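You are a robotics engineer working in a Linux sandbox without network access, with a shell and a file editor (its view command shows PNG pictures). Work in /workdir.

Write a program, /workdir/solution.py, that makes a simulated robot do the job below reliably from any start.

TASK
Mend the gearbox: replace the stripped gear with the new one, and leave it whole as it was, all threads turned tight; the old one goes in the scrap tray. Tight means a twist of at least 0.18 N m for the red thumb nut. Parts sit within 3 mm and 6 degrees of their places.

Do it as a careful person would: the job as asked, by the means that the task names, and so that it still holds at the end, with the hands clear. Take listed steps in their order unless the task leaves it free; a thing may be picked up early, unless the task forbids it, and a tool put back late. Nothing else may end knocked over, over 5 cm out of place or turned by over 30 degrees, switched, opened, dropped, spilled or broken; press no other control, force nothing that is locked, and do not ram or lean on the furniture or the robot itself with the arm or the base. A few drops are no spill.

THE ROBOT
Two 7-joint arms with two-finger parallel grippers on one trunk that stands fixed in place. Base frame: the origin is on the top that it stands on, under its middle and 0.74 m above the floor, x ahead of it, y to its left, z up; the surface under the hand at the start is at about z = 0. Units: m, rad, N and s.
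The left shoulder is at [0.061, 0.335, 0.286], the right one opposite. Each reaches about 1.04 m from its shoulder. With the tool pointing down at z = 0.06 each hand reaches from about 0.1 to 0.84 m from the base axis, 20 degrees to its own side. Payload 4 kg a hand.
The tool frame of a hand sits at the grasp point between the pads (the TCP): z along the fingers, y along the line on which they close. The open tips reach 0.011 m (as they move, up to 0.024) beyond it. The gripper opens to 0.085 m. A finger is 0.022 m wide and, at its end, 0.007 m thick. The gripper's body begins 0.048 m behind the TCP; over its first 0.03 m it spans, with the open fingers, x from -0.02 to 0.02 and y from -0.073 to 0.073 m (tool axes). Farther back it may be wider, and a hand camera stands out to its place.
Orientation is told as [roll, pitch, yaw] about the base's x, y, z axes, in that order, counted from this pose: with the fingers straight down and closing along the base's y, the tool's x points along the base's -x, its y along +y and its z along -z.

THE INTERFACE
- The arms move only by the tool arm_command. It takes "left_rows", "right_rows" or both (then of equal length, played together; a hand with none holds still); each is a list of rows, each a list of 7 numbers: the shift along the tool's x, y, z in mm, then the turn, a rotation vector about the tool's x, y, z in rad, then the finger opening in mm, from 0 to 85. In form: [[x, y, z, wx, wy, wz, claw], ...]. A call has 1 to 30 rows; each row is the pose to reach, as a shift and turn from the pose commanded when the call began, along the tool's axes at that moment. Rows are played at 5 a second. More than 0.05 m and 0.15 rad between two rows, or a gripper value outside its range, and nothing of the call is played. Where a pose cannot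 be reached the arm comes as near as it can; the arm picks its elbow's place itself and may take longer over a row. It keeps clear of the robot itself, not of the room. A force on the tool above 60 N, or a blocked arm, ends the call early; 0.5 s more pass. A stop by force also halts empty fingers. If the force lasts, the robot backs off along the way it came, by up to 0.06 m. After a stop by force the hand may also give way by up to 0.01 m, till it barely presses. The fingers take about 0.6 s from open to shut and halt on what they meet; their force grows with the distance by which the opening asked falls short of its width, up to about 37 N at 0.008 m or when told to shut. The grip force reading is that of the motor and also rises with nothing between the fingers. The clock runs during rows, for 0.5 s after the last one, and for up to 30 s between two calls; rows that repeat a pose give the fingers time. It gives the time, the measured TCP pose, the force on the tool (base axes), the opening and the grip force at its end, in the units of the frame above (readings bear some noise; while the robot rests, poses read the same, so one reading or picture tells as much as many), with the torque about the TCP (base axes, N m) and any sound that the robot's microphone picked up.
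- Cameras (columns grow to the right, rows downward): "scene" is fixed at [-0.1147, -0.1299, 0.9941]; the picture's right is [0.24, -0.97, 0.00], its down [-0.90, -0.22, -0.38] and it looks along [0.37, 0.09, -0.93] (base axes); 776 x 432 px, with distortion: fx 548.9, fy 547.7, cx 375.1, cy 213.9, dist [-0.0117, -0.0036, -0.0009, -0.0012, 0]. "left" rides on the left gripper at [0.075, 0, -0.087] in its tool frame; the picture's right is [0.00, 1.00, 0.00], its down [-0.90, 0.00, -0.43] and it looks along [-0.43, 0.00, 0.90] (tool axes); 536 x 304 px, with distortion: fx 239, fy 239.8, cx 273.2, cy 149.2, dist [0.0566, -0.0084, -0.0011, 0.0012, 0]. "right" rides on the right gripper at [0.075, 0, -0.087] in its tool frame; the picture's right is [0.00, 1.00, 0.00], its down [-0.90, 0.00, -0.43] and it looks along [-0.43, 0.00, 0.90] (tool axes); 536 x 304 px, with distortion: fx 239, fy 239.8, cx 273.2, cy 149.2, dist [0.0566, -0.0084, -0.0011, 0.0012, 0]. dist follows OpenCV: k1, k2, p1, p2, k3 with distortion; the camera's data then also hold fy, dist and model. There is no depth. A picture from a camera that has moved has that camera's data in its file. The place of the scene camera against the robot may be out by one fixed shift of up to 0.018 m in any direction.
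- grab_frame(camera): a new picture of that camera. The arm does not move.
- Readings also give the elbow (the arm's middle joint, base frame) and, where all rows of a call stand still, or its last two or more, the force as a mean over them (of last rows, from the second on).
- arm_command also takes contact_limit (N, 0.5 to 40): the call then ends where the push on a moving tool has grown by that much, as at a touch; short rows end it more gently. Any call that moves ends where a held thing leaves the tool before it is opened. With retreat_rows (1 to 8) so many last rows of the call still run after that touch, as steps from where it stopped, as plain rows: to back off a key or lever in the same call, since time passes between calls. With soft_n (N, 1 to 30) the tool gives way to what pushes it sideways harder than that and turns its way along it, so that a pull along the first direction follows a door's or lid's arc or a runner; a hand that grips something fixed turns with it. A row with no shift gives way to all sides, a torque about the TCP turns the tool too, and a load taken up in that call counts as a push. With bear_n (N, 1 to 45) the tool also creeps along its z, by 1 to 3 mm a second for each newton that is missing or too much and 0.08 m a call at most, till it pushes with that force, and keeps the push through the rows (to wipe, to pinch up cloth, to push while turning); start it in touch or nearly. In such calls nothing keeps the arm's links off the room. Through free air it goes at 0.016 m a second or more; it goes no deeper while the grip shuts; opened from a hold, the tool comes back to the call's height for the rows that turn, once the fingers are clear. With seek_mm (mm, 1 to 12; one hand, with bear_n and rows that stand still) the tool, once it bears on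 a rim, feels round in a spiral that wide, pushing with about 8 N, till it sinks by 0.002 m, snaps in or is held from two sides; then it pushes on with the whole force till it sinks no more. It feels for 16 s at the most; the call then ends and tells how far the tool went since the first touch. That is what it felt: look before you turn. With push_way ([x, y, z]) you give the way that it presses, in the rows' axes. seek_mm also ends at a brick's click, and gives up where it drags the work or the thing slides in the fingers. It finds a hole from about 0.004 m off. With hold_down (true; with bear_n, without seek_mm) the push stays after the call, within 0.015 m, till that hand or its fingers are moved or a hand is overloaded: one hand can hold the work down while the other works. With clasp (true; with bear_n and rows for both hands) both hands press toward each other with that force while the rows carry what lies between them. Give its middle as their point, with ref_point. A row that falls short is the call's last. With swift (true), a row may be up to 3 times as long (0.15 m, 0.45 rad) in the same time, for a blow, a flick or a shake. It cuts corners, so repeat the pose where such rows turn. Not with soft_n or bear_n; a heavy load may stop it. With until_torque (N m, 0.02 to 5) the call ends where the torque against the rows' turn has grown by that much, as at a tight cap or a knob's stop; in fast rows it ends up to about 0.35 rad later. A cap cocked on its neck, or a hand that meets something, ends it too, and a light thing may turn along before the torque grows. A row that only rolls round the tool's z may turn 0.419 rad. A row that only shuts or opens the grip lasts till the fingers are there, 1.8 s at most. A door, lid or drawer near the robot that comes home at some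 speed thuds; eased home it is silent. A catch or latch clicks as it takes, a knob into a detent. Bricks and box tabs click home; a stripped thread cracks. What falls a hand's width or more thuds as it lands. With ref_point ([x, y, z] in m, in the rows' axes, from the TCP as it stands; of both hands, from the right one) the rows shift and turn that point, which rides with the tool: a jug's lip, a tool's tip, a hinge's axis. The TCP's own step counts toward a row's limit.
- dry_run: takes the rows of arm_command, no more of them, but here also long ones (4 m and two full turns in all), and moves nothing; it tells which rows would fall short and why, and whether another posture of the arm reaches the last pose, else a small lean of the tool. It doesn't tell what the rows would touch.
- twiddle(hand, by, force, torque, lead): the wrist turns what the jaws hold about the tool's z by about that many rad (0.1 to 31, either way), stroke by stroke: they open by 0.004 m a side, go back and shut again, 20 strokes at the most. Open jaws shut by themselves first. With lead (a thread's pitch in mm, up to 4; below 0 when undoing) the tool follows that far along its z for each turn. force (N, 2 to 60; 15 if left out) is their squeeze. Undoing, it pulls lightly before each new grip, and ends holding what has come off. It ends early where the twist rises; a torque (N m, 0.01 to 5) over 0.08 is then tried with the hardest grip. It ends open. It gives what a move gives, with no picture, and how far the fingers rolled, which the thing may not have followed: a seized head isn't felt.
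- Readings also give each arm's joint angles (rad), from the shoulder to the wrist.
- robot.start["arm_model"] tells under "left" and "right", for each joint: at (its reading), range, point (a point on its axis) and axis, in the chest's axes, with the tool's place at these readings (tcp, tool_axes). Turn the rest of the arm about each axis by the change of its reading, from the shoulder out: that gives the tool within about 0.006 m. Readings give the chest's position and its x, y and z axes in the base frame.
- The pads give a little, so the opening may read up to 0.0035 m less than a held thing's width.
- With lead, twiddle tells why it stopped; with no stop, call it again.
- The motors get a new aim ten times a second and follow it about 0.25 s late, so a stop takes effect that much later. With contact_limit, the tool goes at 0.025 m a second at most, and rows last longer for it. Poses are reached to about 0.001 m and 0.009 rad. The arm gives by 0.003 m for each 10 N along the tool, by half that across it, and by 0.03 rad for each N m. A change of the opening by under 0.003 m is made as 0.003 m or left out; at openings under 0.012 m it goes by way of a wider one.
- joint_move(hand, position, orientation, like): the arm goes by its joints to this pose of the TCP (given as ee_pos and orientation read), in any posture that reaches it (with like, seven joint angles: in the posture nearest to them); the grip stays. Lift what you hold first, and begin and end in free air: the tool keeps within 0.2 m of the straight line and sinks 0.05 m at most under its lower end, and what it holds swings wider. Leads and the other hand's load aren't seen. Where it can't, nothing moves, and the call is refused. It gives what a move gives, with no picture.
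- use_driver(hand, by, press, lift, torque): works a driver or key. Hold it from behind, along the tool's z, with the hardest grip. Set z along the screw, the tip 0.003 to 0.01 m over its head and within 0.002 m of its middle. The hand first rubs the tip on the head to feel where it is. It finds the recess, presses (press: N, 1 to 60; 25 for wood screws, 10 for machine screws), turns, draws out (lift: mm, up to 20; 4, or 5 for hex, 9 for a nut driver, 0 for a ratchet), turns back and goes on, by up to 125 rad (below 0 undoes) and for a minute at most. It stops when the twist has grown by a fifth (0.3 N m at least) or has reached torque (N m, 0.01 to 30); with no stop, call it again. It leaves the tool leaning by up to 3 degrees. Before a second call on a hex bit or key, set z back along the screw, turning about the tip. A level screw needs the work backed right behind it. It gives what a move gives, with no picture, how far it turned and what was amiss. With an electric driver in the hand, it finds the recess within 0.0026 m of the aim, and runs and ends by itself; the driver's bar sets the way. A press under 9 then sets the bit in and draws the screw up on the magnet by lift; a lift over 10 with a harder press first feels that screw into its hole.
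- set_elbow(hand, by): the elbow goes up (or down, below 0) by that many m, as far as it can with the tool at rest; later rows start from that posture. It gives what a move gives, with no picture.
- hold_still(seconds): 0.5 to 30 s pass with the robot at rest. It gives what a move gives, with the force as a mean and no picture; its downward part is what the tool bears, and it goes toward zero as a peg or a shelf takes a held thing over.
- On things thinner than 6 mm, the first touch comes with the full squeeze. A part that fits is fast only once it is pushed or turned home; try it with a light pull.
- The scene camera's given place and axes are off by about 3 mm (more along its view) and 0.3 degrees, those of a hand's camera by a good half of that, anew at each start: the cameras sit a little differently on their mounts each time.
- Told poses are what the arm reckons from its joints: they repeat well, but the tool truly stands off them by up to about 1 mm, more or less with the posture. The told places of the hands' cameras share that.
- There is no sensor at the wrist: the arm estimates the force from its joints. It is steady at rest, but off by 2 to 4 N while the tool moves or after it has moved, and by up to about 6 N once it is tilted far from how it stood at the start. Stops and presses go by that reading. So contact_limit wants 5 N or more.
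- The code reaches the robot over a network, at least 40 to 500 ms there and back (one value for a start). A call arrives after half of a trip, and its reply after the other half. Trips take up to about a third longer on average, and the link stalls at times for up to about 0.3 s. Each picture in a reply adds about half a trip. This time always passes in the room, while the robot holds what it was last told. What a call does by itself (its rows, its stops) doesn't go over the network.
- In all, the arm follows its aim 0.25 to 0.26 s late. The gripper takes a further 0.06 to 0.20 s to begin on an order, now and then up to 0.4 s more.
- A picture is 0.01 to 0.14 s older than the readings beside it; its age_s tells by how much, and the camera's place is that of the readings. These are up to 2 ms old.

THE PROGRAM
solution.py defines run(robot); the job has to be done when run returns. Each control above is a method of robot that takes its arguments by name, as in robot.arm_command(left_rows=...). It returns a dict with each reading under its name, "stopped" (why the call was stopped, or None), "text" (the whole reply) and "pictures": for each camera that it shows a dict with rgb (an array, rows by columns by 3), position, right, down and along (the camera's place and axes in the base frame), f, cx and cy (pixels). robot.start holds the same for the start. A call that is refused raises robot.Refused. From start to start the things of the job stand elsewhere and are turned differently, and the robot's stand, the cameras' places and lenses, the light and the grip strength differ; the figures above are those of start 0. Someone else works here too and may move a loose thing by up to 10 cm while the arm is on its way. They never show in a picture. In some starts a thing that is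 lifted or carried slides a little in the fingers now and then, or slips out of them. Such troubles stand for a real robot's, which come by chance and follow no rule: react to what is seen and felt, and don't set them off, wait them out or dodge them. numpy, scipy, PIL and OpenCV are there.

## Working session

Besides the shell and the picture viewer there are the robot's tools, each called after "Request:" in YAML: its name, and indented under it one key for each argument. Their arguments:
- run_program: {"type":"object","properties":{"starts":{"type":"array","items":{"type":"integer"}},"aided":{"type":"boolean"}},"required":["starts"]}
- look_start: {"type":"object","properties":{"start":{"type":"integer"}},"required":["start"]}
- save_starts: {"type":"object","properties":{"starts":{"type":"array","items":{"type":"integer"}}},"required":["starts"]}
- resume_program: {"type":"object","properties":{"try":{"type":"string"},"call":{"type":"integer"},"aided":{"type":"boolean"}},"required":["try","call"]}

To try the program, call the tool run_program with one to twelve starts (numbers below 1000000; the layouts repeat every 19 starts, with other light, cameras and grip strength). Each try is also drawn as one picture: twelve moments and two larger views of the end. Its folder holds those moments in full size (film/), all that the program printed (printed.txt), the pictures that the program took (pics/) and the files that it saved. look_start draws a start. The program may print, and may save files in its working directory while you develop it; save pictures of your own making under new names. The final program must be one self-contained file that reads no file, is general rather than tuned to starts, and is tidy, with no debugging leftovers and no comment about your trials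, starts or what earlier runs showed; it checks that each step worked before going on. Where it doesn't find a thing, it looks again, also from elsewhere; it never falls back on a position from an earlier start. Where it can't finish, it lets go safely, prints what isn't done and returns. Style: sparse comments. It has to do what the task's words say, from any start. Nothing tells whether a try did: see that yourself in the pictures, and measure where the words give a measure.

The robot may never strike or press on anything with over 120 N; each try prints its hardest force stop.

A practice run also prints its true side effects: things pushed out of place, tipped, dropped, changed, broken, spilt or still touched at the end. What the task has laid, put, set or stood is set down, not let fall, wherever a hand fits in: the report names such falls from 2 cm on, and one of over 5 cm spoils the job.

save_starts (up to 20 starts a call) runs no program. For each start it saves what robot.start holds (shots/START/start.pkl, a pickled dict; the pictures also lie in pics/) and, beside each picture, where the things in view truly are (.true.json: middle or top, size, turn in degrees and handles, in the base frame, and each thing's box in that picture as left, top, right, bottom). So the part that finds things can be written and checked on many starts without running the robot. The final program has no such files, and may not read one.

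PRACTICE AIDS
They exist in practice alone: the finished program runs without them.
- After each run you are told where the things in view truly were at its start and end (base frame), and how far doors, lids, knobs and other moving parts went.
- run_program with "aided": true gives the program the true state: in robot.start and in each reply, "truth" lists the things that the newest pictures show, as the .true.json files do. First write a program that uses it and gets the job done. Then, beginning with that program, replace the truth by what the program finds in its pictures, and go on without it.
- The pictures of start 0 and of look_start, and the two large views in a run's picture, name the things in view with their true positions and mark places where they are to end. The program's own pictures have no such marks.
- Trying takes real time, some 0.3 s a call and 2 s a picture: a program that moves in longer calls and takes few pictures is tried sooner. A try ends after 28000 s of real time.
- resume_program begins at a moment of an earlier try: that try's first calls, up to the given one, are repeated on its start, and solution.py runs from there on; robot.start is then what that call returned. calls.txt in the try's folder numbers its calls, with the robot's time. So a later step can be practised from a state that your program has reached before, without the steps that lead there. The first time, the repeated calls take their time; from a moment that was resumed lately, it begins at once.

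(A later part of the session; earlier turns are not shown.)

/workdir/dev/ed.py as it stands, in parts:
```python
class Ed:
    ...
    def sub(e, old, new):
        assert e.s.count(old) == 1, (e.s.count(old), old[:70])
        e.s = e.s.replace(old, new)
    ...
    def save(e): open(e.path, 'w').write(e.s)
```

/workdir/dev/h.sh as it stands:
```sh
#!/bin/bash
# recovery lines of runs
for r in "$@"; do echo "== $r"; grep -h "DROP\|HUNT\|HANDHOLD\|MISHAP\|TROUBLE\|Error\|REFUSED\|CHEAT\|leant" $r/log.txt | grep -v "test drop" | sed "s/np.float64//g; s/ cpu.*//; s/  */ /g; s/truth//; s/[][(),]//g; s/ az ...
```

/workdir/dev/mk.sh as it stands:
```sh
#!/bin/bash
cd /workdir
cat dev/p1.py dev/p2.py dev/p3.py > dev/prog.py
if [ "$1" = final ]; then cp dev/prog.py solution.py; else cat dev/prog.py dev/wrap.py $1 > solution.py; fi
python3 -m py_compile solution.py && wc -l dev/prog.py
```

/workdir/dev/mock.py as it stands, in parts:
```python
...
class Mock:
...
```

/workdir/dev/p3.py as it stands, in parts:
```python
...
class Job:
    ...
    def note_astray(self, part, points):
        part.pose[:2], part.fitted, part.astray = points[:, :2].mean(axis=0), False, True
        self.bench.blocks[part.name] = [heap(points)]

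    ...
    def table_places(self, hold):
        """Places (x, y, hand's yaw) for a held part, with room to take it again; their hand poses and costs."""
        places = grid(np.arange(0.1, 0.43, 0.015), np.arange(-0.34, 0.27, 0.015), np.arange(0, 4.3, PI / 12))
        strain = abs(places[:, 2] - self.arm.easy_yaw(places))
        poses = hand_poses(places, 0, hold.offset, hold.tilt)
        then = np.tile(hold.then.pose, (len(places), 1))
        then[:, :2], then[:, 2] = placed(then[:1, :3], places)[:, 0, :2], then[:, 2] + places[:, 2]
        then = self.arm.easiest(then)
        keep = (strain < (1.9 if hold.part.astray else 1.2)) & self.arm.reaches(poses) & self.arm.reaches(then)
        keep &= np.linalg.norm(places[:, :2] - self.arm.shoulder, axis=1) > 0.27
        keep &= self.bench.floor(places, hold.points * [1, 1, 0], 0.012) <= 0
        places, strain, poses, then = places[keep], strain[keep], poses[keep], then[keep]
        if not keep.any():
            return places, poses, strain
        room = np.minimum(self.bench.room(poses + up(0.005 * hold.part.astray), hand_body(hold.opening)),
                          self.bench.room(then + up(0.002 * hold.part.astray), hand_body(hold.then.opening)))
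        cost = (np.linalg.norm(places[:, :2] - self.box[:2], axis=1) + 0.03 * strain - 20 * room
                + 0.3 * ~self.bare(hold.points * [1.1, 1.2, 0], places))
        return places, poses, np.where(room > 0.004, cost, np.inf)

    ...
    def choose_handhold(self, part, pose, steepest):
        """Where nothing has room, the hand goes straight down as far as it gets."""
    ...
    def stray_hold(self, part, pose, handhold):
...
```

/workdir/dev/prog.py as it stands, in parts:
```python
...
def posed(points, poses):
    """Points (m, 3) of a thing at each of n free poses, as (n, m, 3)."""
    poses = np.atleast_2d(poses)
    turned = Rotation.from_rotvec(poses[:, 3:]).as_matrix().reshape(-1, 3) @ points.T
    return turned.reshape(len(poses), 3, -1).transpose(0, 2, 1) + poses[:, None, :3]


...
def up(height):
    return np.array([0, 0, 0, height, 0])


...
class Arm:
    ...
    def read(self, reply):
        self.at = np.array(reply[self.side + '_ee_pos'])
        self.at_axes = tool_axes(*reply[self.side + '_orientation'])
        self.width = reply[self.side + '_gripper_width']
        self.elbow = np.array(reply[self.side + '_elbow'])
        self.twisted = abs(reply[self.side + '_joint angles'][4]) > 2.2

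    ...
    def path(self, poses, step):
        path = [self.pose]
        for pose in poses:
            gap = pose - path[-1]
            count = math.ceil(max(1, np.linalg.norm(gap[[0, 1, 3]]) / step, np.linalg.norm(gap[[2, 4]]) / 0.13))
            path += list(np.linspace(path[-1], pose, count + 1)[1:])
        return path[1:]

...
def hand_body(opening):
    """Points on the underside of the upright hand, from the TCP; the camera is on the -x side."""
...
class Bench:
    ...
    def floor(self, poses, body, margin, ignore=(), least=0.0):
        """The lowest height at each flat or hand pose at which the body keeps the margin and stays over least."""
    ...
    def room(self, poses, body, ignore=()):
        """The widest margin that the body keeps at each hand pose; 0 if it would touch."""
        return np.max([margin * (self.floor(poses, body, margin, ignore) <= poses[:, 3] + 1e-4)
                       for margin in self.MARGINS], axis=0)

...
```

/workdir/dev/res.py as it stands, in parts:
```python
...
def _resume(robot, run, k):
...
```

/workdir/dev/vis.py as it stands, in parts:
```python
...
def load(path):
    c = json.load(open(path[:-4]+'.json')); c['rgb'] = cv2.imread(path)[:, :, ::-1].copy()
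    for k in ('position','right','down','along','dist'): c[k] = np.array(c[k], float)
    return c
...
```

```bash
cd /workdir; N=60 dev/h.sh runs/041_start9; N=50 dev/h.sh runs/041_start3; grep -c untwist runs/041_*/log.txt; tail -5 runs/041_start2/log.txt | cut -c1-250
```

```text
== runs/041_start9
176 DROP cover  0.155 -0.105 1.501 0.107 0. 
183 HUNT wide cover  0.24 -0.114 0.025 lean 164 score 0.75  0.24 -0.114 0.024 -96.0 160 err -0. -0.6 1.8
193 HUNT near cover  0.240 -0.114 0.026  lean 163 score 0.87  0.24 -0.114 0.024 -96.0 160 err  0.7 -0.3 2. 
198 HANDHOLD cover  0.240 -0.118 1.461 0.045 -0.2  open 0.076 last -0.2 cost 2.90 failed 0
199 HANDHOLD cover  0.240 -0.118 1.461 0.045 -0.2  open 0.076 last -0.2 cost 2.90 failed 0
200 HANDHOLD cover  0.240 -0.118 1.461 0.045 -0.2  open 0.076 last -0.2 cost 2.90 failed 0
201 HANDHOLD cover  0.240 -0.114 1.461 0.045 0.  open 0.076 last 0.0 cost 2.84 failed 0
224 HUNT near cover  0.202 -0.188 0.016 lean 179 score 0.73  0.202 -0.188 0.016 -120.0 180 err  0.3 -0. 0.8
225 HANDHOLD cover  0.176 -0.239 2.616 0.040 -0.52  open 0.024 last 1.0 cost 1.85 failed 0
226 HANDHOLD cover  0.202 -0.188 1.045 0.035 0.  open 0.068 last 0.0 cost 3.14 failed 0
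236 DROP cover  0.202 -0.187 1.046 0.082 0. 
243 HUNT wide cover  0.200 -0.187 0.017 lean 180 score 0.69  0.202 -0.188 0.016 -120.0 180 err -1.3 1. 1.4
253 HUNT near cover  0.201 -0.186 0.017  lean 179 score 0.74  0.202 -0.188 0.016 -120.0 180 err -0.9 1.2 1. 
254 HANDHOLD cover  0.177 -0.238 2.649 0.040 -0.52  open 0.024 last 1.0 cost 1.84 failed 0
255 HANDHOLD cover  0.201 -0.186 1.078 0.036 0.  open 0.068 last 0.0 cost 3.14 failed 0
277 HUNT near cover  0.220 -0.190 0.017 lean 179 score 0.73  0.202 -0.188 0.016 -120.0 180 err 18.1 -2.6 1.6
281 HANDHOLD cover  0.208 -0.246 2.878 0.041 -0.52  open 0.024 last 1.0 cost 1.84 failed 0
282 HANDHOLD cover  0.220 -0.190 1.307 0.036 0.  open 0.068 last 0.0 cost 3.13 failed 0
283 HANDHOLD cover  0.220 -0.190 1.307 0.036 0.  open 0.068 last 0.0 cost 3.13 failed 0
284 HANDHOLD cover  0.220 -0.190 1.307 0.036 0.  open 0.068 last 0.0 cost 3.13 failed 0
306 HUNT near cover  0.220 -0.190 0.018 lean 179 score 0.71  0.219 -0.19 0.016 -105.0 180 err  1.1 -0.6 2.2
308 HANDHOLD cover  0.206 -0.246 2.877 0.042 -0.39  open 0.024 last 1.0 cost 1.95 failed 0
309 HANDHOLD cover  0.220 -0.190 1.306 0.037 0.  open 0.068 last 0.0 cost 3.12 failed 0
310 HANDHOLD cover  0.220 -0.190 1.306 0.037 0.  open 0.068 last 0.0 cost 3.12 failed 0
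311 HANDHOLD cover  0.220 -0.190 1.306 0.037 0.  open 0.068 last 0.0 cost 3.12 failed 0
333 HUNT near cover  0.220 -0.191 0.018  lean 179 score 0.73  0.219 -0.19 0.016 -105.0 180 err  1.1 -1.1 2. 
337 HANDHOLD cover  0.208 -0.247 2.876 0.041 -0.52  open 0.024 last 1.0 cost 1.84 failed 0
338 HANDHOLD cover  0.220 -0.191 1.305 0.037 0.  open 0.068 last 0.0 cost 3.13 failed 0
339 HANDHOLD cover  0.220 -0.191 1.305 0.037 0.  open 0.068 last 0.0 cost 3.13 failed 0
340 HANDHOLD cover  0.220 -0.191 1.305 0.037 0.  open 0.068 last 0.0 cost 3.13 failed 0
362 HUNT near cover  0.219 -0.190 0.017 lean 179 score 0.73  0.219 -0.19 0.016 -105.0 180 err  0.7 -0.3 1.8
366 HANDHOLD cover  0.208 -0.246 2.880 0.041 -0.52  open 0.024 last 1.0 cost 1.84 failed 0
367 HANDHOLD cover  0.219 -0.190 1.309 0.036 0.  open 0.068 last 0.0 cost 3.12 failed 0
368 HANDHOLD cover  0.219 -0.190 1.309 0.036 0.  open 0.068 last 0.0 cost 3.12 failed 0
369 HANDHOLD cover  0.219 -0.190 1.309 0.036 0.  open 0.068 last 0.0 cost 3.12 failed 0
391 HUNT near cover  0.220 -0.190 0.017 lean 179 score 0.73  0.22 -0.191 0.016 -105.0 180 err 0.2 0.1 1.2
396 HANDHOLD cover  0.206 -0.246 2.877 0.041 -0.39  open 0.024 last 1.0 cost 1.95 failed 0
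397 HANDHOLD cover  0.220 -0.190 1.306 0.036 0.  open 0.068 last 0.0 cost 3.13 failed 0
398 HANDHOLD cover  0.220 -0.190 1.306 0.036 0.  open 0.068 last 0.0 cost 3.13 failed 0
399 HANDHOLD cover  0.220 -0.190 1.306 0.036 0.  open 0.068 last 0.0 cost 3.13 failed 0
422 HUNT near cover  0.220 -0.19 0.017 lean 179 score 0.74  0.22 -0.19 0.016 -105.0 180 err 0.5 0. 1.5
426 HANDHOLD cover  0.209 -0.245 2.879 0.041 -0.52  open 0.024 last 1.0 cost 1.84 failed 0
427 HANDHOLD cover  0.219 -0.193 1.309 0.036 -0.2  open 0.068 last -0.2 cost 3.20 failed 0
428 HANDHOLD cover  0.219 -0.193 1.309 0.036 -0.2  open 0.068 last -0.2 cost 3.20 failed 0
429 HANDHOLD cover  0.220 -0.19 1.309 0.036 0.  open 0.068 last 0.0 cost 3.14 failed 0
450 HUNT near cover  0.219 -0.190 0.017 lean 179 score 0.75  0.22 -0.191 0.016 -105.0 180 err -0.1 0.2 1.1
454 HANDHOLD cover  0.208 -0.246 2.873 0.040 -0.52  open 0.024 last 1.0 cost 1.84 failed 0
455 HANDHOLD cover  0.219 -0.190 1.303 0.036 0.  open 0.068 last 0.0 cost 3.13 failed 0
456 HANDHOLD cover  0.219 -0.190 1.303 0.036 0.  open 0.068 last 0.0 cost 3.13 failed 0
457 HANDHOLD cover  0.219 -0.190 1.303 0.036 0.  open 0.068 last 0.0 cost 3.13 failed 0
478 HUNT near cover  0.219 -0.190 0.017 lean 179 score 0.74  0.22 -0.191 0.016 -105.0 180 err -0.1 0.9 1.6
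482 HANDHOLD cover  0.208 -0.246 2.874 0.041 -0.52  open 0.024 last 1.0 cost 1.84 failed 0
483 HANDHOLD cover  0.219 -0.190 1.303 0.036 0.  open 0.068 last 0.0 cost 3.13 failed 0
484 HANDHOLD cover  0.219 -0.190 1.303 0.036 0.  open 0.068 last 0.0 cost 3.13 failed 0
485 HANDHOLD cover  0.219 -0.190 1.303 0.036 0.  open 0.068 last 0.0 cost 3.13 failed 0
== runs/041_start3
94 MISHAP the first nut slipped out
101 HUNT wide first nut  0.220 -0.01 0.008 lean 5 score 1.28  0.22 -0.01 0.008 -47.0 0 err 0.4 0. 0.1
112 HUNT near first nut  0.219 -0.009 0.008 lean 6 score 1.29  0.22 -0.01 0.008 -47.0 0 err -0.3 0.4 0.2
182 MISHAP something is in the way of the second nut
201 HUNT near second nut 0.220 0.065 0.008  lean 5 score 1.30  0.221 0.065 0.008 -89.0 0 err -0.8 0.2 0. 
212 MISHAP something is in the way of the cover
230 HUNT near cover  0.205 -0.295 0.016 lean 2 score 0.94  0.205 -0.295 0.016 -15.0 0 err 0. 0. 0.3
255 MISHAP the new gear is not where it was
262 HUNT wide new gear  0.255 -0.162 0.010 lean 2 score 1.21  0.255 -0.162 0.01 -96.0 0 err  0.8 -0.1 0.6
272 HUNT near new gear  0.255 -0.162 0.010 lean 3 score 1.07  0.255 -0.162 0.01 -96.0 0 err 0. 0. 0.8
320 MISHAP the first nut slipped out
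327 HUNT wide first nut  0.229 -0.022 0.008 lean 176 score 1.23  0.229 -0.022 0.008 154.0 180 err 0.3 0. 0.3
338 HUNT near first nut  0.228 -0.021 0.008 lean 176 score 1.24  0.229 -0.022 0.008 154.0 180 err -0.2 0.3 0.4
339 HANDHOLD first nut  0.229 -0.030 1.703 0.027 -0.39  open 0.040 last 1.0 cost 2.03 failed 0
405 HUNT near first nut  0.111 -0.193 0.013 lean 95 score 0.95  0.112 -0.194 0.013 -111.0 90 err -0.2 0.5 0.3
406 HANDHOLD first nut  0.121 -0.197 2.777 0.030 -0.39  open 0.040 last 1.0 cost 0.44 failed 0
437 MISHAP untwist  0.22 -0.205 0.258 0.078 0.  1.475 0.829 0.358 1.401 2.819 -0.969 -1.299
446 HUNT near first nut  0.219 -0.202 0.008  lean 4 score 1.24  0.22 -0.203 0.008 -127.0 0 err -0.1 0.2 0. 
541 DROP second nut 0.211 0.045 2.038 0.074 0. 
548 HUNT wide second nut 0.193 0.010 0.008  lean 178 score 1.19  0.221 0.065 0.008 -89.0 0 err -27.7 -54.4 0. 
559 HUNT near second nut 0.192 0.010 0.008 lean 176 score 1.22  0.221 0.065 0.008 -89.0 0 err -28.1 -54.4 0.7
560 HANDHOLD second nut  0.197 0.01 2.984 0.027 -0.2  open 0.040 last 1.0 cost 2.17 failed 0
620 HUNT near second nut  0.094 -0.188 0.008 lean 6 score 1.28  0.095 -0.19 0.008 165.0 0 err -0.1 1.1 0.2
630 DROP second nut  0.117 -0.150 2.549 0.096 0. 
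637 HUNT wide second nut  0.118 -0.211 0.007 lean 180 score 0.96  0.118 -0.213 0.008 -148.0 180 err -0. 1.3 -0.4
648 HUNT near second nut  0.118 -0.212 0.008 lean 177 score 1.23  0.118 -0.213 0.008 -148.0 180 err 0. 0.9 0.2
649 HANDHOLD second nut  0.123 -0.204 4.053 0.027 -0.39  open 0.040 last 1.0 cost 1.90 failed 0
709 HUNT near second nut  0.113 -0.189 0.013 lean 94 score 0.98  0.114 -0.19 0.013 75.0 90 err -0.4 0.7 0.3
710 HANDHOLD second nut  0.123 -0.192 2.868 0.030 -0.39  open 0.040 last 1.0 cost 0.43 failed 0
761 HUNT near second nut  0.157 -0.204 0.007 lean 3 score 1.25  0.158 -0.205 0.008 15.0 0 err -0.4 0.3 -0.1
769 DROP second nut  0.157 -0.204 1.747 0.027 0. 
776 HUNT wide second nut  0.156 -0.203 0.009  lean 173 score 0.94  0.157 -0.205 0.008 15.0 0 err -0.1 1.2 1. 
786 HUNT near second nut  0.157 -0.204 0.007 lean 4 score 1.25  0.157 -0.205 0.008 15.0 0 err  0.1 0.3 -0.1
runs/041_start11/log.txt:0
runs/041_start12/log.txt:0
runs/041_start14/log.txt:0
runs/041_start17/log.txt:0
runs/041_start2/log.txt:0
runs/041_start3/log.txt:1
runs/041_start6/log.txt:0
runs/041_start9/log.txt:0
[622 1382] FINISH tz -0.01 grip 37.9 1.732
[625 1385] let_go second nut [np.float64(0.19059245585911222), np.float64(-0.16312447620166326), 0] 0.043 -> None [('new gea', [0.19, -0.085, 0.024], -170.0, 0), ('gearbox', [0.19, -0.096, 0.027], -90.0, 0), ('red thu', [0.19, -0.027, 0.05], -55.0, 0
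[628 1392]   cmd {'contact_limit': 6} [0.1909, -0.1636, 0.0814] 1.728 f [-0.5, -1.0, 1.2] tz -0.03 w 0.0 stopped in row 10 (left hand): the force on the tool changed by as much as was asked; the commanded pose now lies on the row's lin
[628 1392] lower 0.08199999999999999 -> -0.0005999999999999894  cpu 0.0
[630 1393] tighten second nut [ 0.1906 -0.1631] 0.3824493282498243 -> None [('new gea', [0.19, -0.085, 0.024], -170.0, 0), ('gearbox', [0.19, -0.096, 0.027], -90.0, 0), ('red thu', [0.19, -0.027, 0.05], -55.0, 0), ('red thu', [0.19, -0.163, 0.05], -1
```

View /workdir/runs/041_start9/film.png

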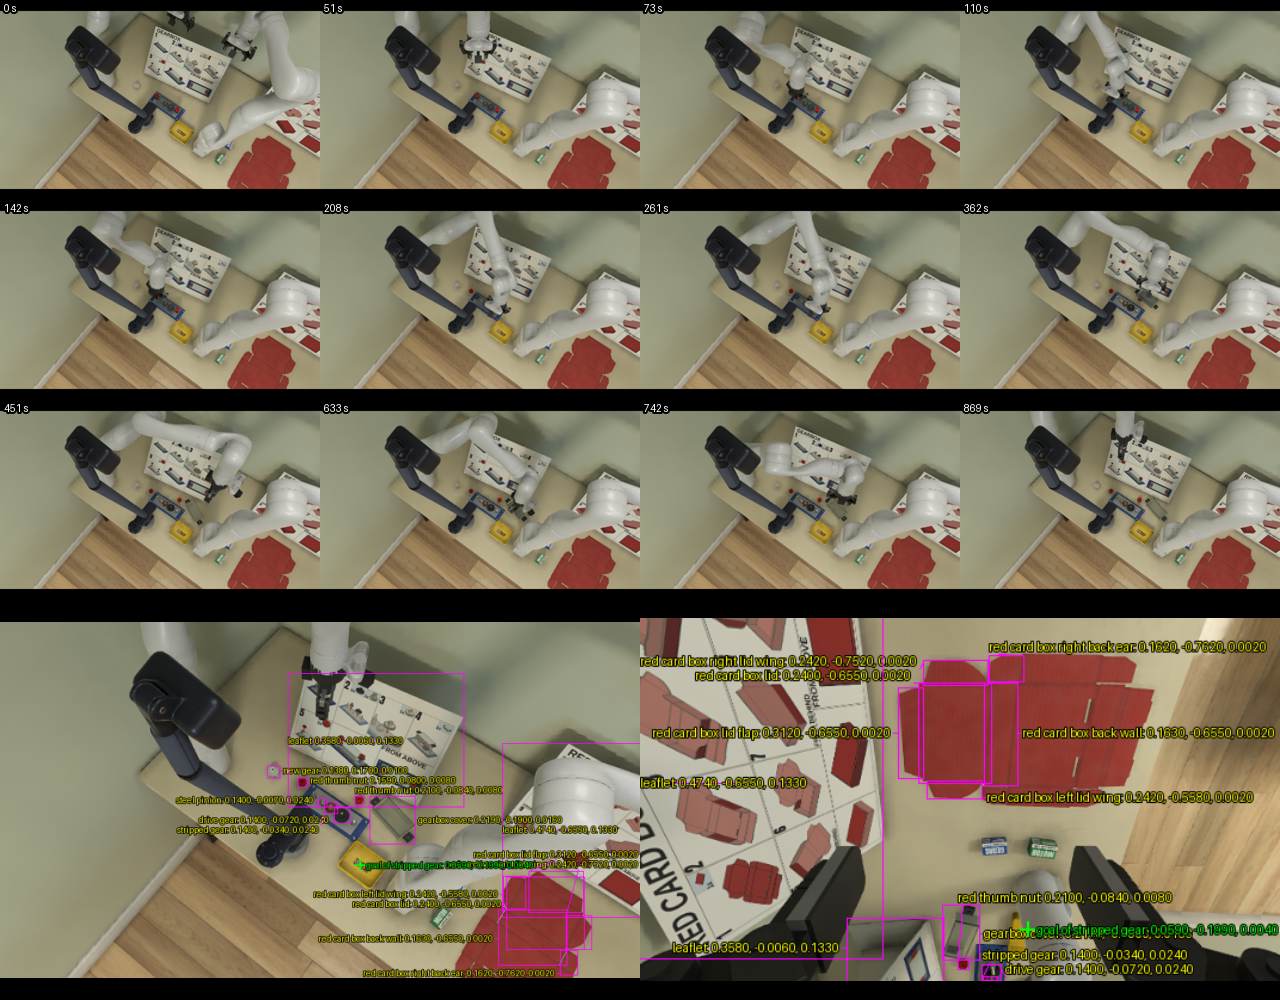

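```bash
cd /workdir; cat dev/mock.py; cat dev/res.py; ls runs/041_start9 | head -30
```

```text
import sys,glob,time; sys.path.insert(0,'dev')
from vis import load
from prog import *
np.set_printoptions(suppress=True,precision=3,linewidth=200)
class Mock:
    class Refused(Exception): pass
    def __init__(s,run):
        s.p=np.array([0.2,0.06,0.38]); s.R=tool_axes(0,0,PI/2); s.w=0.085; s.grip=0.0256
        s.pics=[load(f) for f in sorted(glob.glob(run+'/pics/*left.png'))[1:10]]; s.n=0; s.start=s.reply()
    def reply(s):
        o=Rotation.from_matrix(s.R@np.diag([-1.,1,-1])).as_euler('xyz')
        return {k+'_'+n:v for k in('left','right') for n,v in dict(ee_pos=s.p.copy(),orientation=o,gripper_width=s.w,elbow=[0.2,0.1,0.6]).items()}|dict({'left_joint angles':[0]*7,'right_joint angles':[0]*7},stopped=None,text='')
    def arm_command(s,left_rows=None,right_rows=None,**o):
        r=np.array(left_rows or right_rows); assert len(r)<=30 and (0<=r[:,6]).all() and (r[:,6]<=85.001).all()
        d=np.diff(np.vstack([np.zeros(7),r]),axis=0); assert np.linalg.norm(d[:,:3],axis=1).max()<50
        if left_rows:
            s.p=s.p+s.R@r[-1,:3]/1000; s.R=s.R@Rotation.from_rotvec(r[-1,3:6]).as_matrix(); s.w=max(r[-1,6]/1000,s.grip)
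        return s.reply()
    def set_elbow(s,**k): return s.reply()
    def dry_run(s,**k): return dict(text='ok')
    def joint_move(s,hand,position,orientation,like):
        d=s.reply(); d[hand+'_ee_pos']=position; d[hand+'_orientation']=orientation
        if hand=='left': s.p=np.array(position); s.R=tool_axes(*orientation)
        return d
    def grab_frame(s,camera):
        s.n+=1; return dict(pictures={'left':s.pics[min(s.n-1,len(s.pics)-1)]})
def start(run):
    r=Mock(run); j=Job(r); j.find_things(); j.measure_gearbox(); return r,j
if __name__=='__main__':
    import copy
    r,j=start('runs/'+sys.argv[1]); blocks=copy.deepcopy(j.bench.blocks)
    put=j.put_down
    def put2(place,base): print('     put at',place,'offset',j.held.offset,'then',j.held.then.pose,j.held.then.last_tilt); put(place,base)
    j.put_down=put2
    ch=j.choose_handhold
    def ch2(part,pose,*a): h=ch(part,pose,*a); r.grip=h.opening-0.014 if h.opening>0.03 else 0; print('  hold',h.pose,'open',h.opening,'last',h.last_tilt,'cost %.2f'%h.cost); return h
    j.choose_handhold=ch2
    for part in (j.nuts[0],j.new_gear,j.cover):
        for lean in part.leans:
            j.bench.blocks=copy.deepcopy(blocks); r.grip=0
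            pose=np.array([*eval(sys.argv[2]),0,*Rotation.from_euler('ZX',[float(sys.argv[3]),lean]).as_rotvec()]); pose[2]=-posed(part.solid,pose)[0,:,2].min()
            j.note_astray(part,posed(part.solid,pose)[0]); t=time.time(); print(part.name,'lean %.2f'%lean)
            try: j.work_on(part,pose)
            except Trouble as e: print('  TROUBLE',e); j.held=None
            print('     %.1fs'%(time.time()-t))
    j.locate(j.cover)


# ---- development only: goes on from a saved hunt
def _resume(robot, run, k):
    d = _pickle.load(open('/workdir/runs/%s/hunt%02d.pkl' % (run, k), 'rb'))
    j = Job(robot); j.bench.blocks, j.mount, j.tint = d['blocks'], d['mount'], d['tint']
    for p, (n, pose, astray) in zip(j.parts, d['parts']):
        p.pose, p.astray = pose, astray
        if p.name in d['blocks'] and not astray: p.base = d['blocks'][p.name][0][1] - p.height
    def pose_of(c): return np.array([*c.mean(axis=0), bearing(c[3] - c[0])])
    j.box, j.tray = pose_of(d['blocks']['gearbox'][0][0]), pose_of(d['blocks']['tray'][0][0])
    j.studs = np.array([o.mean(axis=0) for o, h in d['blocks']['studs']])
    c = d['blocks']['leaflet'][0][0]; way = (c[3] - c[0]) / np.linalg.norm(c[3] - c[0])
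    face = grid(np.linspace(0, 1, 20), np.linspace(-0.5, 0.5, 20))[:, [0, 1, 0]]
    j.leaflet = placed(face * [LEAFLET_LEAN, LEAFLET_WIDTH, LEAFLET_HEIGHT], [*((c[0] + c[1]) / 2 + 0.004 * way), bearing(way)])[0]
    w = _pickle.load(open('/workdir/runs/%s/hunt01.pkl' % run, 'rb'))
    j.views = [View(p, j.mount, j.tint) for p, m in w['views']]
    a = j.arm; easy = a.easy_yaw(a.at); a.yaw = easy + wrap(bearing(-a.axes[:, 0]) - easy)
    return j, [p for p in j.parts if p.name == d['part']][0]
_ODDS = {}
def _run(robot):
    j, part = _resume(robot, *_FROM)
    part.astray = True
    def step():
        if part.astray: raise Mishap('resumed')
    try: j.insist('test', step); print('stood up', part.pose)
    except Exception as error: print('FAILED', repr(error))
calls.txt
film
film.png
hunt01.pkl
hunt02.pkl
hunt03.pkl
hunt04.pkl
hunt05.pkl
hunt06.pkl
hunt07.pkl
hunt08.pkl
hunt09.pkl
hunt10.pkl
hunt11.pkl
hunt12.pkl
hunt13.pkl
log.txt
pics
printed.txt
solution.py
```

```bash
cd /workdir; cat dev/ed.py; python3 - <<'E'
import sys; sys.path.insert(0,'dev')
from ed import Ed
e=Ed('dev/p3.py')
e.sub("""        keep &= self.bench.floor(places, hold.points * [1, 1, 0], 0.012) <= 0
""","""        ignore = hold.part.name,
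        keep &= self.bench.floor(places, hold.points * [1, 1, 0], 0.012, ignore) <= 0
""")
e.sub("""self.bench.room(poses + up(0.005 * hold.part.astray), hand_body(hold.opening)),
                          self.bench.room(then + up(0.002 * hold.part.astray), hand_body(hold.then.opening)))""",
"""self.bench.room(poses + up(0.005 * hold.part.astray), hand_body(hold.opening), ignore),
                          self.bench.room(then + up(0.002 * hold.part.astray), hand_body(hold.then.opening), ignore))""")
e.save()
E
dev/mk.sh
cat > dev/t16.py <<'E'
import sys,pickle as _pickle,time; sys.path.insert(0,'dev')
from mock import *
exec(open('dev/res.py').read().split('_ODDS')[0])
run,k=sys.argv[1],int(sys.argv[2])
r=Mock('runs/'+run); j,part=_resume(r,run,k)
d=_pickle.load(open('runs/%s/hunt%02d.pkl'%(run,k),'rb')); pose=d['pose']; j.note_astray(part,posed(part.solid,pose)[0])
for steep in 1.0,0.65,0.3,0:
    h=j.choose_handhold(part,pose,steep)
    if h.last_tilt is None: print('lean'); break
    hold=j.stray_hold(part,pose,h); pl,po,c=j.table_places(hold)
    print(steep,h,len(pl),np.isfinite(c).sum(), pl[np.argmin(c)] if len(pl) else None,hold.then, np.ptp(hold.points,axis=0))
E
python3 dev/t16.py 041_start9 3
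```

```text
class Ed:
    def __init__(e, path): e.path = path; e.s = open(path).read()
    def sub(e, old, new):
        assert e.s.count(old) == 1, (e.s.count(old), old[:70])
        e.s = e.s.replace(old, new)
    def method(e, name, new):
        s = e.s; a = s.index('    def %s(' % name)
        ends = [i for i in (s.find('\n    def ', a + 5), s.find('\n    # ---- ', a), s.find('\n    @', a), s.find('\n\ndef ', a), s.find('\n\nclass ', a), s.find('\n\n# ----', a)) if i > 0] or [len(s)]
        e.s = s[:a] + new.strip('\n') + '\n' + s[min(ends):] if new else s[:a] + s[min(ends) + 1:]
    def save(e): open(e.path, 'w').write(e.s)
1520 dev/prog.py
1.0 Handhold(pose=array([ 0.177, -0.239,  2.616,  0.041, -0.52 ]), opening=0.024, last_tilt=1.0, cost=np.float64(1.8450639591410996)) 22 0 [ 0.16  -0.34   0.524] Handhold(pose=array([ 0.059, -0.001, -0.012,  0.055,  0.85 ]), opening=0.048, last_tilt=None, cost=0.0) [0.148 0.159 0.057]
0.65 Handhold(pose=array([ 0.202, -0.188,  1.045,  0.036,  0.   ]), opening=0.068, last_tilt=np.float64(0.0), cost=np.float64(3.143833681629885)) 196 10 [ 0.22  -0.19   1.309] Handhold(pose=array([-0.057,  0.003, -1.571,  0.041, -0.52 ]), opening=0.024, last_tilt=1.0, cost=np.float64(1.8085627712254293)) [0.158 0.056 0.033]
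0.3 Handhold(pose=array([ 0.202, -0.188,  1.045,  0.036,  0.   ]), opening=0.068, last_tilt=np.float64(0.0), cost=np.float64(3.143833681629885)) 196 10 [ 0.22  -0.19   1.309] Handhold(pose=array([-0.057,  0.003, -1.571,  0.041, -0.52 ]), opening=0.024, last_tilt=1.0, cost=np.float64(1.8085627712254293)) [0.158 0.056 0.033]
0 Handhold(pose=array([ 0.202, -0.188,  1.045,  0.036,  0.   ]), opening=0.068, last_tilt=np.float64(0.0), cost=np.float64(3.143833681629885)) 196 10 [ 0.22  -0.19   1.309] Handhold(pose=array([-0.057,  0.003, -1.571,  0.041, -0.52 ]), opening=0.024, last_tilt=1.0, cost=np.float64(1.8085627712254293)) [0.158 0.056 0.033]
```

```bash
cd /workdir; N=40 dev/h.sh runs/041_start12 runs/041_start11; grep -n -B22 -A3 "MISHAP the cover does not go on" runs/041_start11/log.txt | sed 's/np.float64//g' | cut -c1-220
```

```text
== runs/041_start12
194 DROP stripped gear  0.071 -0.095 1.665 0.085 0. 
201 HUNT wide stripped gear  0.054 -0.085 0.011 lean 4 score 1.31  0.055 -0.084 0.01 -115.0 0 err -0.1 -1.1 1.1
214 HUNT near stripped gear  0.054 -0.083 0.010 lean 2 score 1.28  0.055 -0.084 0.01 -115.0 0 err -0.4 0.4 0.5
227 DROP stripped gear  0.054 -0.086 1.556 0.190 0. 
234 HUNT wide stripped gear  0.022 -0.064 0.012 lean 124 score 0.91  0.022 -0.064 0.012 -168.0 129 err  0.4 -0.4 0.6
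249 HUNT near stripped gear  0.022 -0.063 0.012 lean 125 score 1.06  0.022 -0.064 0.012 -168.0 129 err 0.1 0.3 0.5
250 HANDHOLD stripped gear  0.024 -0.067 2.048 0.032 -0.52  open 0.048 last 0.0 cost 0.10 failed 0
277 HUNT near stripped gear  0.022 -0.063 0.012 lean 127 score 1.06  0.022 -0.064 0.012 -168.0 129 err 0.1 0.5 0.2
278 HANDHOLD stripped gear  0.020 -0.066 1.658 0.033 -0.39  open 0.048 last -0.39 cost 0.81 failed 1
310 HUNT near stripped gear  0.022 -0.063 0.012  lean 128 score 1.07  0.022 -0.064 0.012 -168.0 129 err  0.2 0.4 -0. 
311 HANDHOLD stripped gear  0.024 -0.067 2.049 0.032 -0.52  open 0.048 last 0.0 cost 0.10 failed 2
344 HUNT near stripped gear -0.001 -0.161 0.016 lean 126 score 1.01  -0.002 -0.162 0.016 161.0 129 err 0.7 0.5 0.2
368 DROP new gear  0.092 0.115 1.879 0.081 -0.39 
375 HUNT wide new gear 0.108 0.133 0.010 lean 2 score 0.90  0.109 0.133 0.01 149.0 0 err -0.7 -0. 0.6
385 HUNT near new gear 0.108 0.133 0.010 lean 2 score 0.98  0.109 0.133 0.01 149.0 0 err -0.6 0.6 0.6
428 DROP new gear  0.121 -0.096 2.350 0.102 0. 
435 HUNT wide new gear  0.064 -0.096 0.010 lean 3 score 1.15  0.065 -0.096 0.01 -153.0 0 err -0.7 -0.5 0.8
451 HUNT near new gear  0.064 -0.096 0.010 lean 1 score 1.02  0.065 -0.096 0.01 -153.0 0 err -0.5 0. 0.3
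== runs/041_start11
93 DROP first nut  0.129 -0.068 3.124 0.100 0. 
100 HUNT wide first nut  0.129 -0.067 0.049 lean 4 score 1.23  0.129 -0.069 0.051 -14.0 0 err -0. 1.3 -1.2
110 HUNT near first nut  0.129 -0.068 0.051 lean 7 score 1.29  0.129 -0.069 0.051 -14.0 0 err 0. 0.6 0.3
111 HANDHOLD first nut  0.125 -0.077 1.214 0.070 -0.52  open 0.040 last -0.39 cost 0.15 failed 0
125 DROP first nut  0.124 -0.079 1.213 0.081 -0.52 
132 HUNT wide first nut  0.136 -0.068 0.051 lean 32 score 1.12  0.135 -0.069 0.053 -16.0 39 err  1. 1. -1.4
141 HUNT near first nut  0.135 -0.069 0.053 lean 38 score 1.19  0.135 -0.069 0.053 -16.0 39 err  0.6 -0.2 0.3
142 HANDHOLD first nut  0.137 -0.068 3.353 0.074 0.  open 0.040 last 0.65 cost 0.08 failed 0
187 HUNT near first nut  0.100 -0.189 0.008  lean 5 score 1.34  0.1 -0.19 0.008 -151.0 0 err 0.1 0.2 0. 
255 DROP second nut  0.158 -0.041 2.515 0.096 0. 
262 HUNT wide second nut  0.155 -0.040 0.050 lean 2 score 1.15  0.156 -0.041 0.051 -54.0 0 err -0.5 0.2 -0.4
274 HUNT near second nut  0.155 -0.040 0.051 lean 6 score 1.30  0.156 -0.041 0.051 -54.0 0 err -0.3 0.3 0.1
275 HANDHOLD second nut  0.155 -0.040 2.369 0.072 0.  open 0.040 last 0.0 cost 0.11 failed 0
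295 HUNT near second nut 0.159 0.079 0.008 lean 7 score 1.23  0.159 0.079 0.008 -130.0 0 err 0.2 0.6 0.3
318 DROP stripped gear  0.139 -0.034 2.170 0.070 0. 
325 HUNT wide stripped gear  0.143 -0.031 0.018 lean 42 score 0.86  0.14 -0.034 0.024 -89.0 0 err  3.8 2.6 -5.2
335 HUNT near stripped gear  0.136 -0.035 0.019 lean 62 score 0.88  0.14 -0.034 0.024 -89.0 0 err -3.1 -1.2 -4.2
336 HANDHOLD stripped gear  0.142 -0.034 3.290 0.036 0.  open 0.048 last 0.0 cost 0.00 failed 0
351 HUNT near stripped gear  0.144 -0.035 0.017 lean 116 score 0.87  0.14 -0.034 0.024 -89.0 0 err  4.8 -1.6 -6.5
352 HANDHOLD stripped gear  0.139 -0.034 2.537 0.039 0.  open 0.048 last 0.0 cost 0.34 failed 1
367 HUNT near stripped gear  0.137 -0.035 0.019 lean 59 score 0.89  0.14 -0.034 0.024 -89.0 0 err -3. -1.1 -4.6
368 HANDHOLD stripped gear  0.140 -0.035 2.080 0.035 0.  open 0.044 last 0.0 cost 0.80 failed 2
396 HUNT near stripped gear  0.004 -0.203 0.014 lean 3 score 1.18  0.005 -0.202 0.014 -155.0 0 err -0.7 -1. 0.2
439 MISHAP the cover does not go on
460 HUNT near cover 0.265 0.154 0.016 lean 1 score 0.96  0.265 0.154 0.016 -15.0 0 err 0.6 0.4 0.1
175-[413 726] lower 0.049499999999999995 -> 0.006800000000000007  cpu 0.0
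176-[413 726] slide_on [ 0.1404 -0.0351  2.0717  0.0495  0.    ] 0.011 -> None  cpu 0.0
177-[414 728]   cmd {'bear_n': 5} [0.1401, -0.035, 0.0548] 1.993 f [-0.9, 2.1, 2.3] tz 0.11 w 0.0156 
178-[415 730]   cmd {'bear_n': 5} [0.1403, -0.035, 0.0504] 2.154 f [0.4, 2.5, 2.5] tz 0.16 w 0.0156 
179-[418 732] let_go new gear [(0.14013577997942986), (-0.03460059230948988), 0] 0.014 -> None [('new gea', [0.14, -0.034, 0.024], 21.0, 0), ('gearbox', [0.325, 0.17, 0.016], -30.0, 0), ('red thu', [0.1, -0.19, 0.008], -
180-[421 738]   cmd {'contact_limit': 6} [0.1401, -0.0342, 0.0621] 2.154 f [0.0, -0.5, 4.1] tz 0.14 w 0.0 stopped in row 10 (left hand): the force on the tool changed by as much as was asked; the commanded pose now lies 
181-[422 739]   cmd {'contact_limit': 6} [0.14, -0.0342, 0.0621] 2.154 f [0.4, -0.6, 4.0] tz 0.06 w 0.0 stopped in row 2 (left hand): the force on the tool changed by as much as was asked; the commanded pose now lies on 
182-[422 739] lower 0.0605 -> 0.0016000000000000042  cpu 0.0
183-[426 748] travel [0.325  0.17   2.618  0.0755 0.    ] top 0.179 elbow [0.1999, 0.225, 0.6681] j [-0.176, 0.45, 0.168]
184-[427 748]   fit dark z 0.0310 [0.3249 0.1697 2.618 ] score 1.14 moved [-0.1 -0.3] [('gearbox', [-0.1, -0.3], 0.016, -30.0, 0)]
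185-[429 752]   cmd {'contact_limit': 10} [0.3249, 0.1697, 0.0305] 2.618 f [-0.2, 0.5, 2.1] tz 0.05 w 0.0699 
186-[429 752] lower 0.0305 -> 0.0  cpu 0.0
187-[430 754] pick cover -> None (array([0.3249, 0.1698, 2.6188, 0.0305, 0.    ]), 0.0547) cpu 1.0
188-[434 766]   cmd {'contact_limit': 10} [0.1402, -0.0448, 0.0925] 1.569 f [0.8, 0.9, 3.2] tz 0.18 w 0.0547 
189-[434 766] lower 0.0925 -> 0.0  cpu 0.0
190-[434 766] travel [ 0.1401 -0.0451  1.5717  0.0925  0.    ] top 0.248 elbow [0.1499, 0.1451, 0.653] j [0.239, 0.642, -0.019]
191-[435 766]   fit dark z 0.0930 [ 0.141  -0.0449  1.569 ] score 0.33 moved [ 0.8 -0.1] [('gearbox', [1.0, 0.1], 0.073, -90.0, 0)]
192-[436 767] hold_over [ 0.1401 -0.0451  1.5717] 0.012 0.044 -> [ 0.1401 -0.045   1.5717  0.0425  0.    ] [-0.0001  0.     -0.0305] cpu 0.2
193-[437 770]   cmd {'contact_limit': 8} [0.1402, -0.0455, 0.0466] 1.569 f [0.0, 0.7, 1.5] tz 0.07 w 0.0547 stopped in row 16 (left hand): the force on the tool changed by as much as was asked; the commanded pose now lie
194-[438 772]   cmd {'contact_limit': 8} [0.1401, -0.0452, 0.0465] 1.569 f [1.2, 1.1, 0.1] tz 0.13 w 0.0547 stopped in row 3 (left hand): the force on the tool changed by as much as was asked; the commanded pose now lies
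195-[438 772] lower 0.042499999999999996 -> 0.0040000000000000036  cpu 0.0
196-[439 789]   cmd {'bear_n': 8, 'seek_mm': 3} [0.1403, -0.0444, 0.0457] 1.564 f [-0.7, 2.9, 8.5] tz 0.46 w 0.0553 the left tool went since the first touch: [0.0001, 0.0013, -0.0008]
197:[439 789] MISHAP the cover does not go on
198-[441 790] free_place cover -> [0.265  0.155  2.8798]  cpu 0.4
199-[444 802] travel [0.2649 0.155  2.8798 0.0852 0.    ] top 0.259 elbow [0.173, 0.2441, 0.6818] j [0.016, 0.417, -0.461]
200-[445 806]   cmd {'contact_limit': 6} [0.2653, 0.1543, 0.0337] 2.882 f [2.5, -0.2, 4.9] tz 0.0 w 0.0553 stopped in row 20 (left hand): the force on the tool changed by as much as was asked; the commanded pose now lies
```

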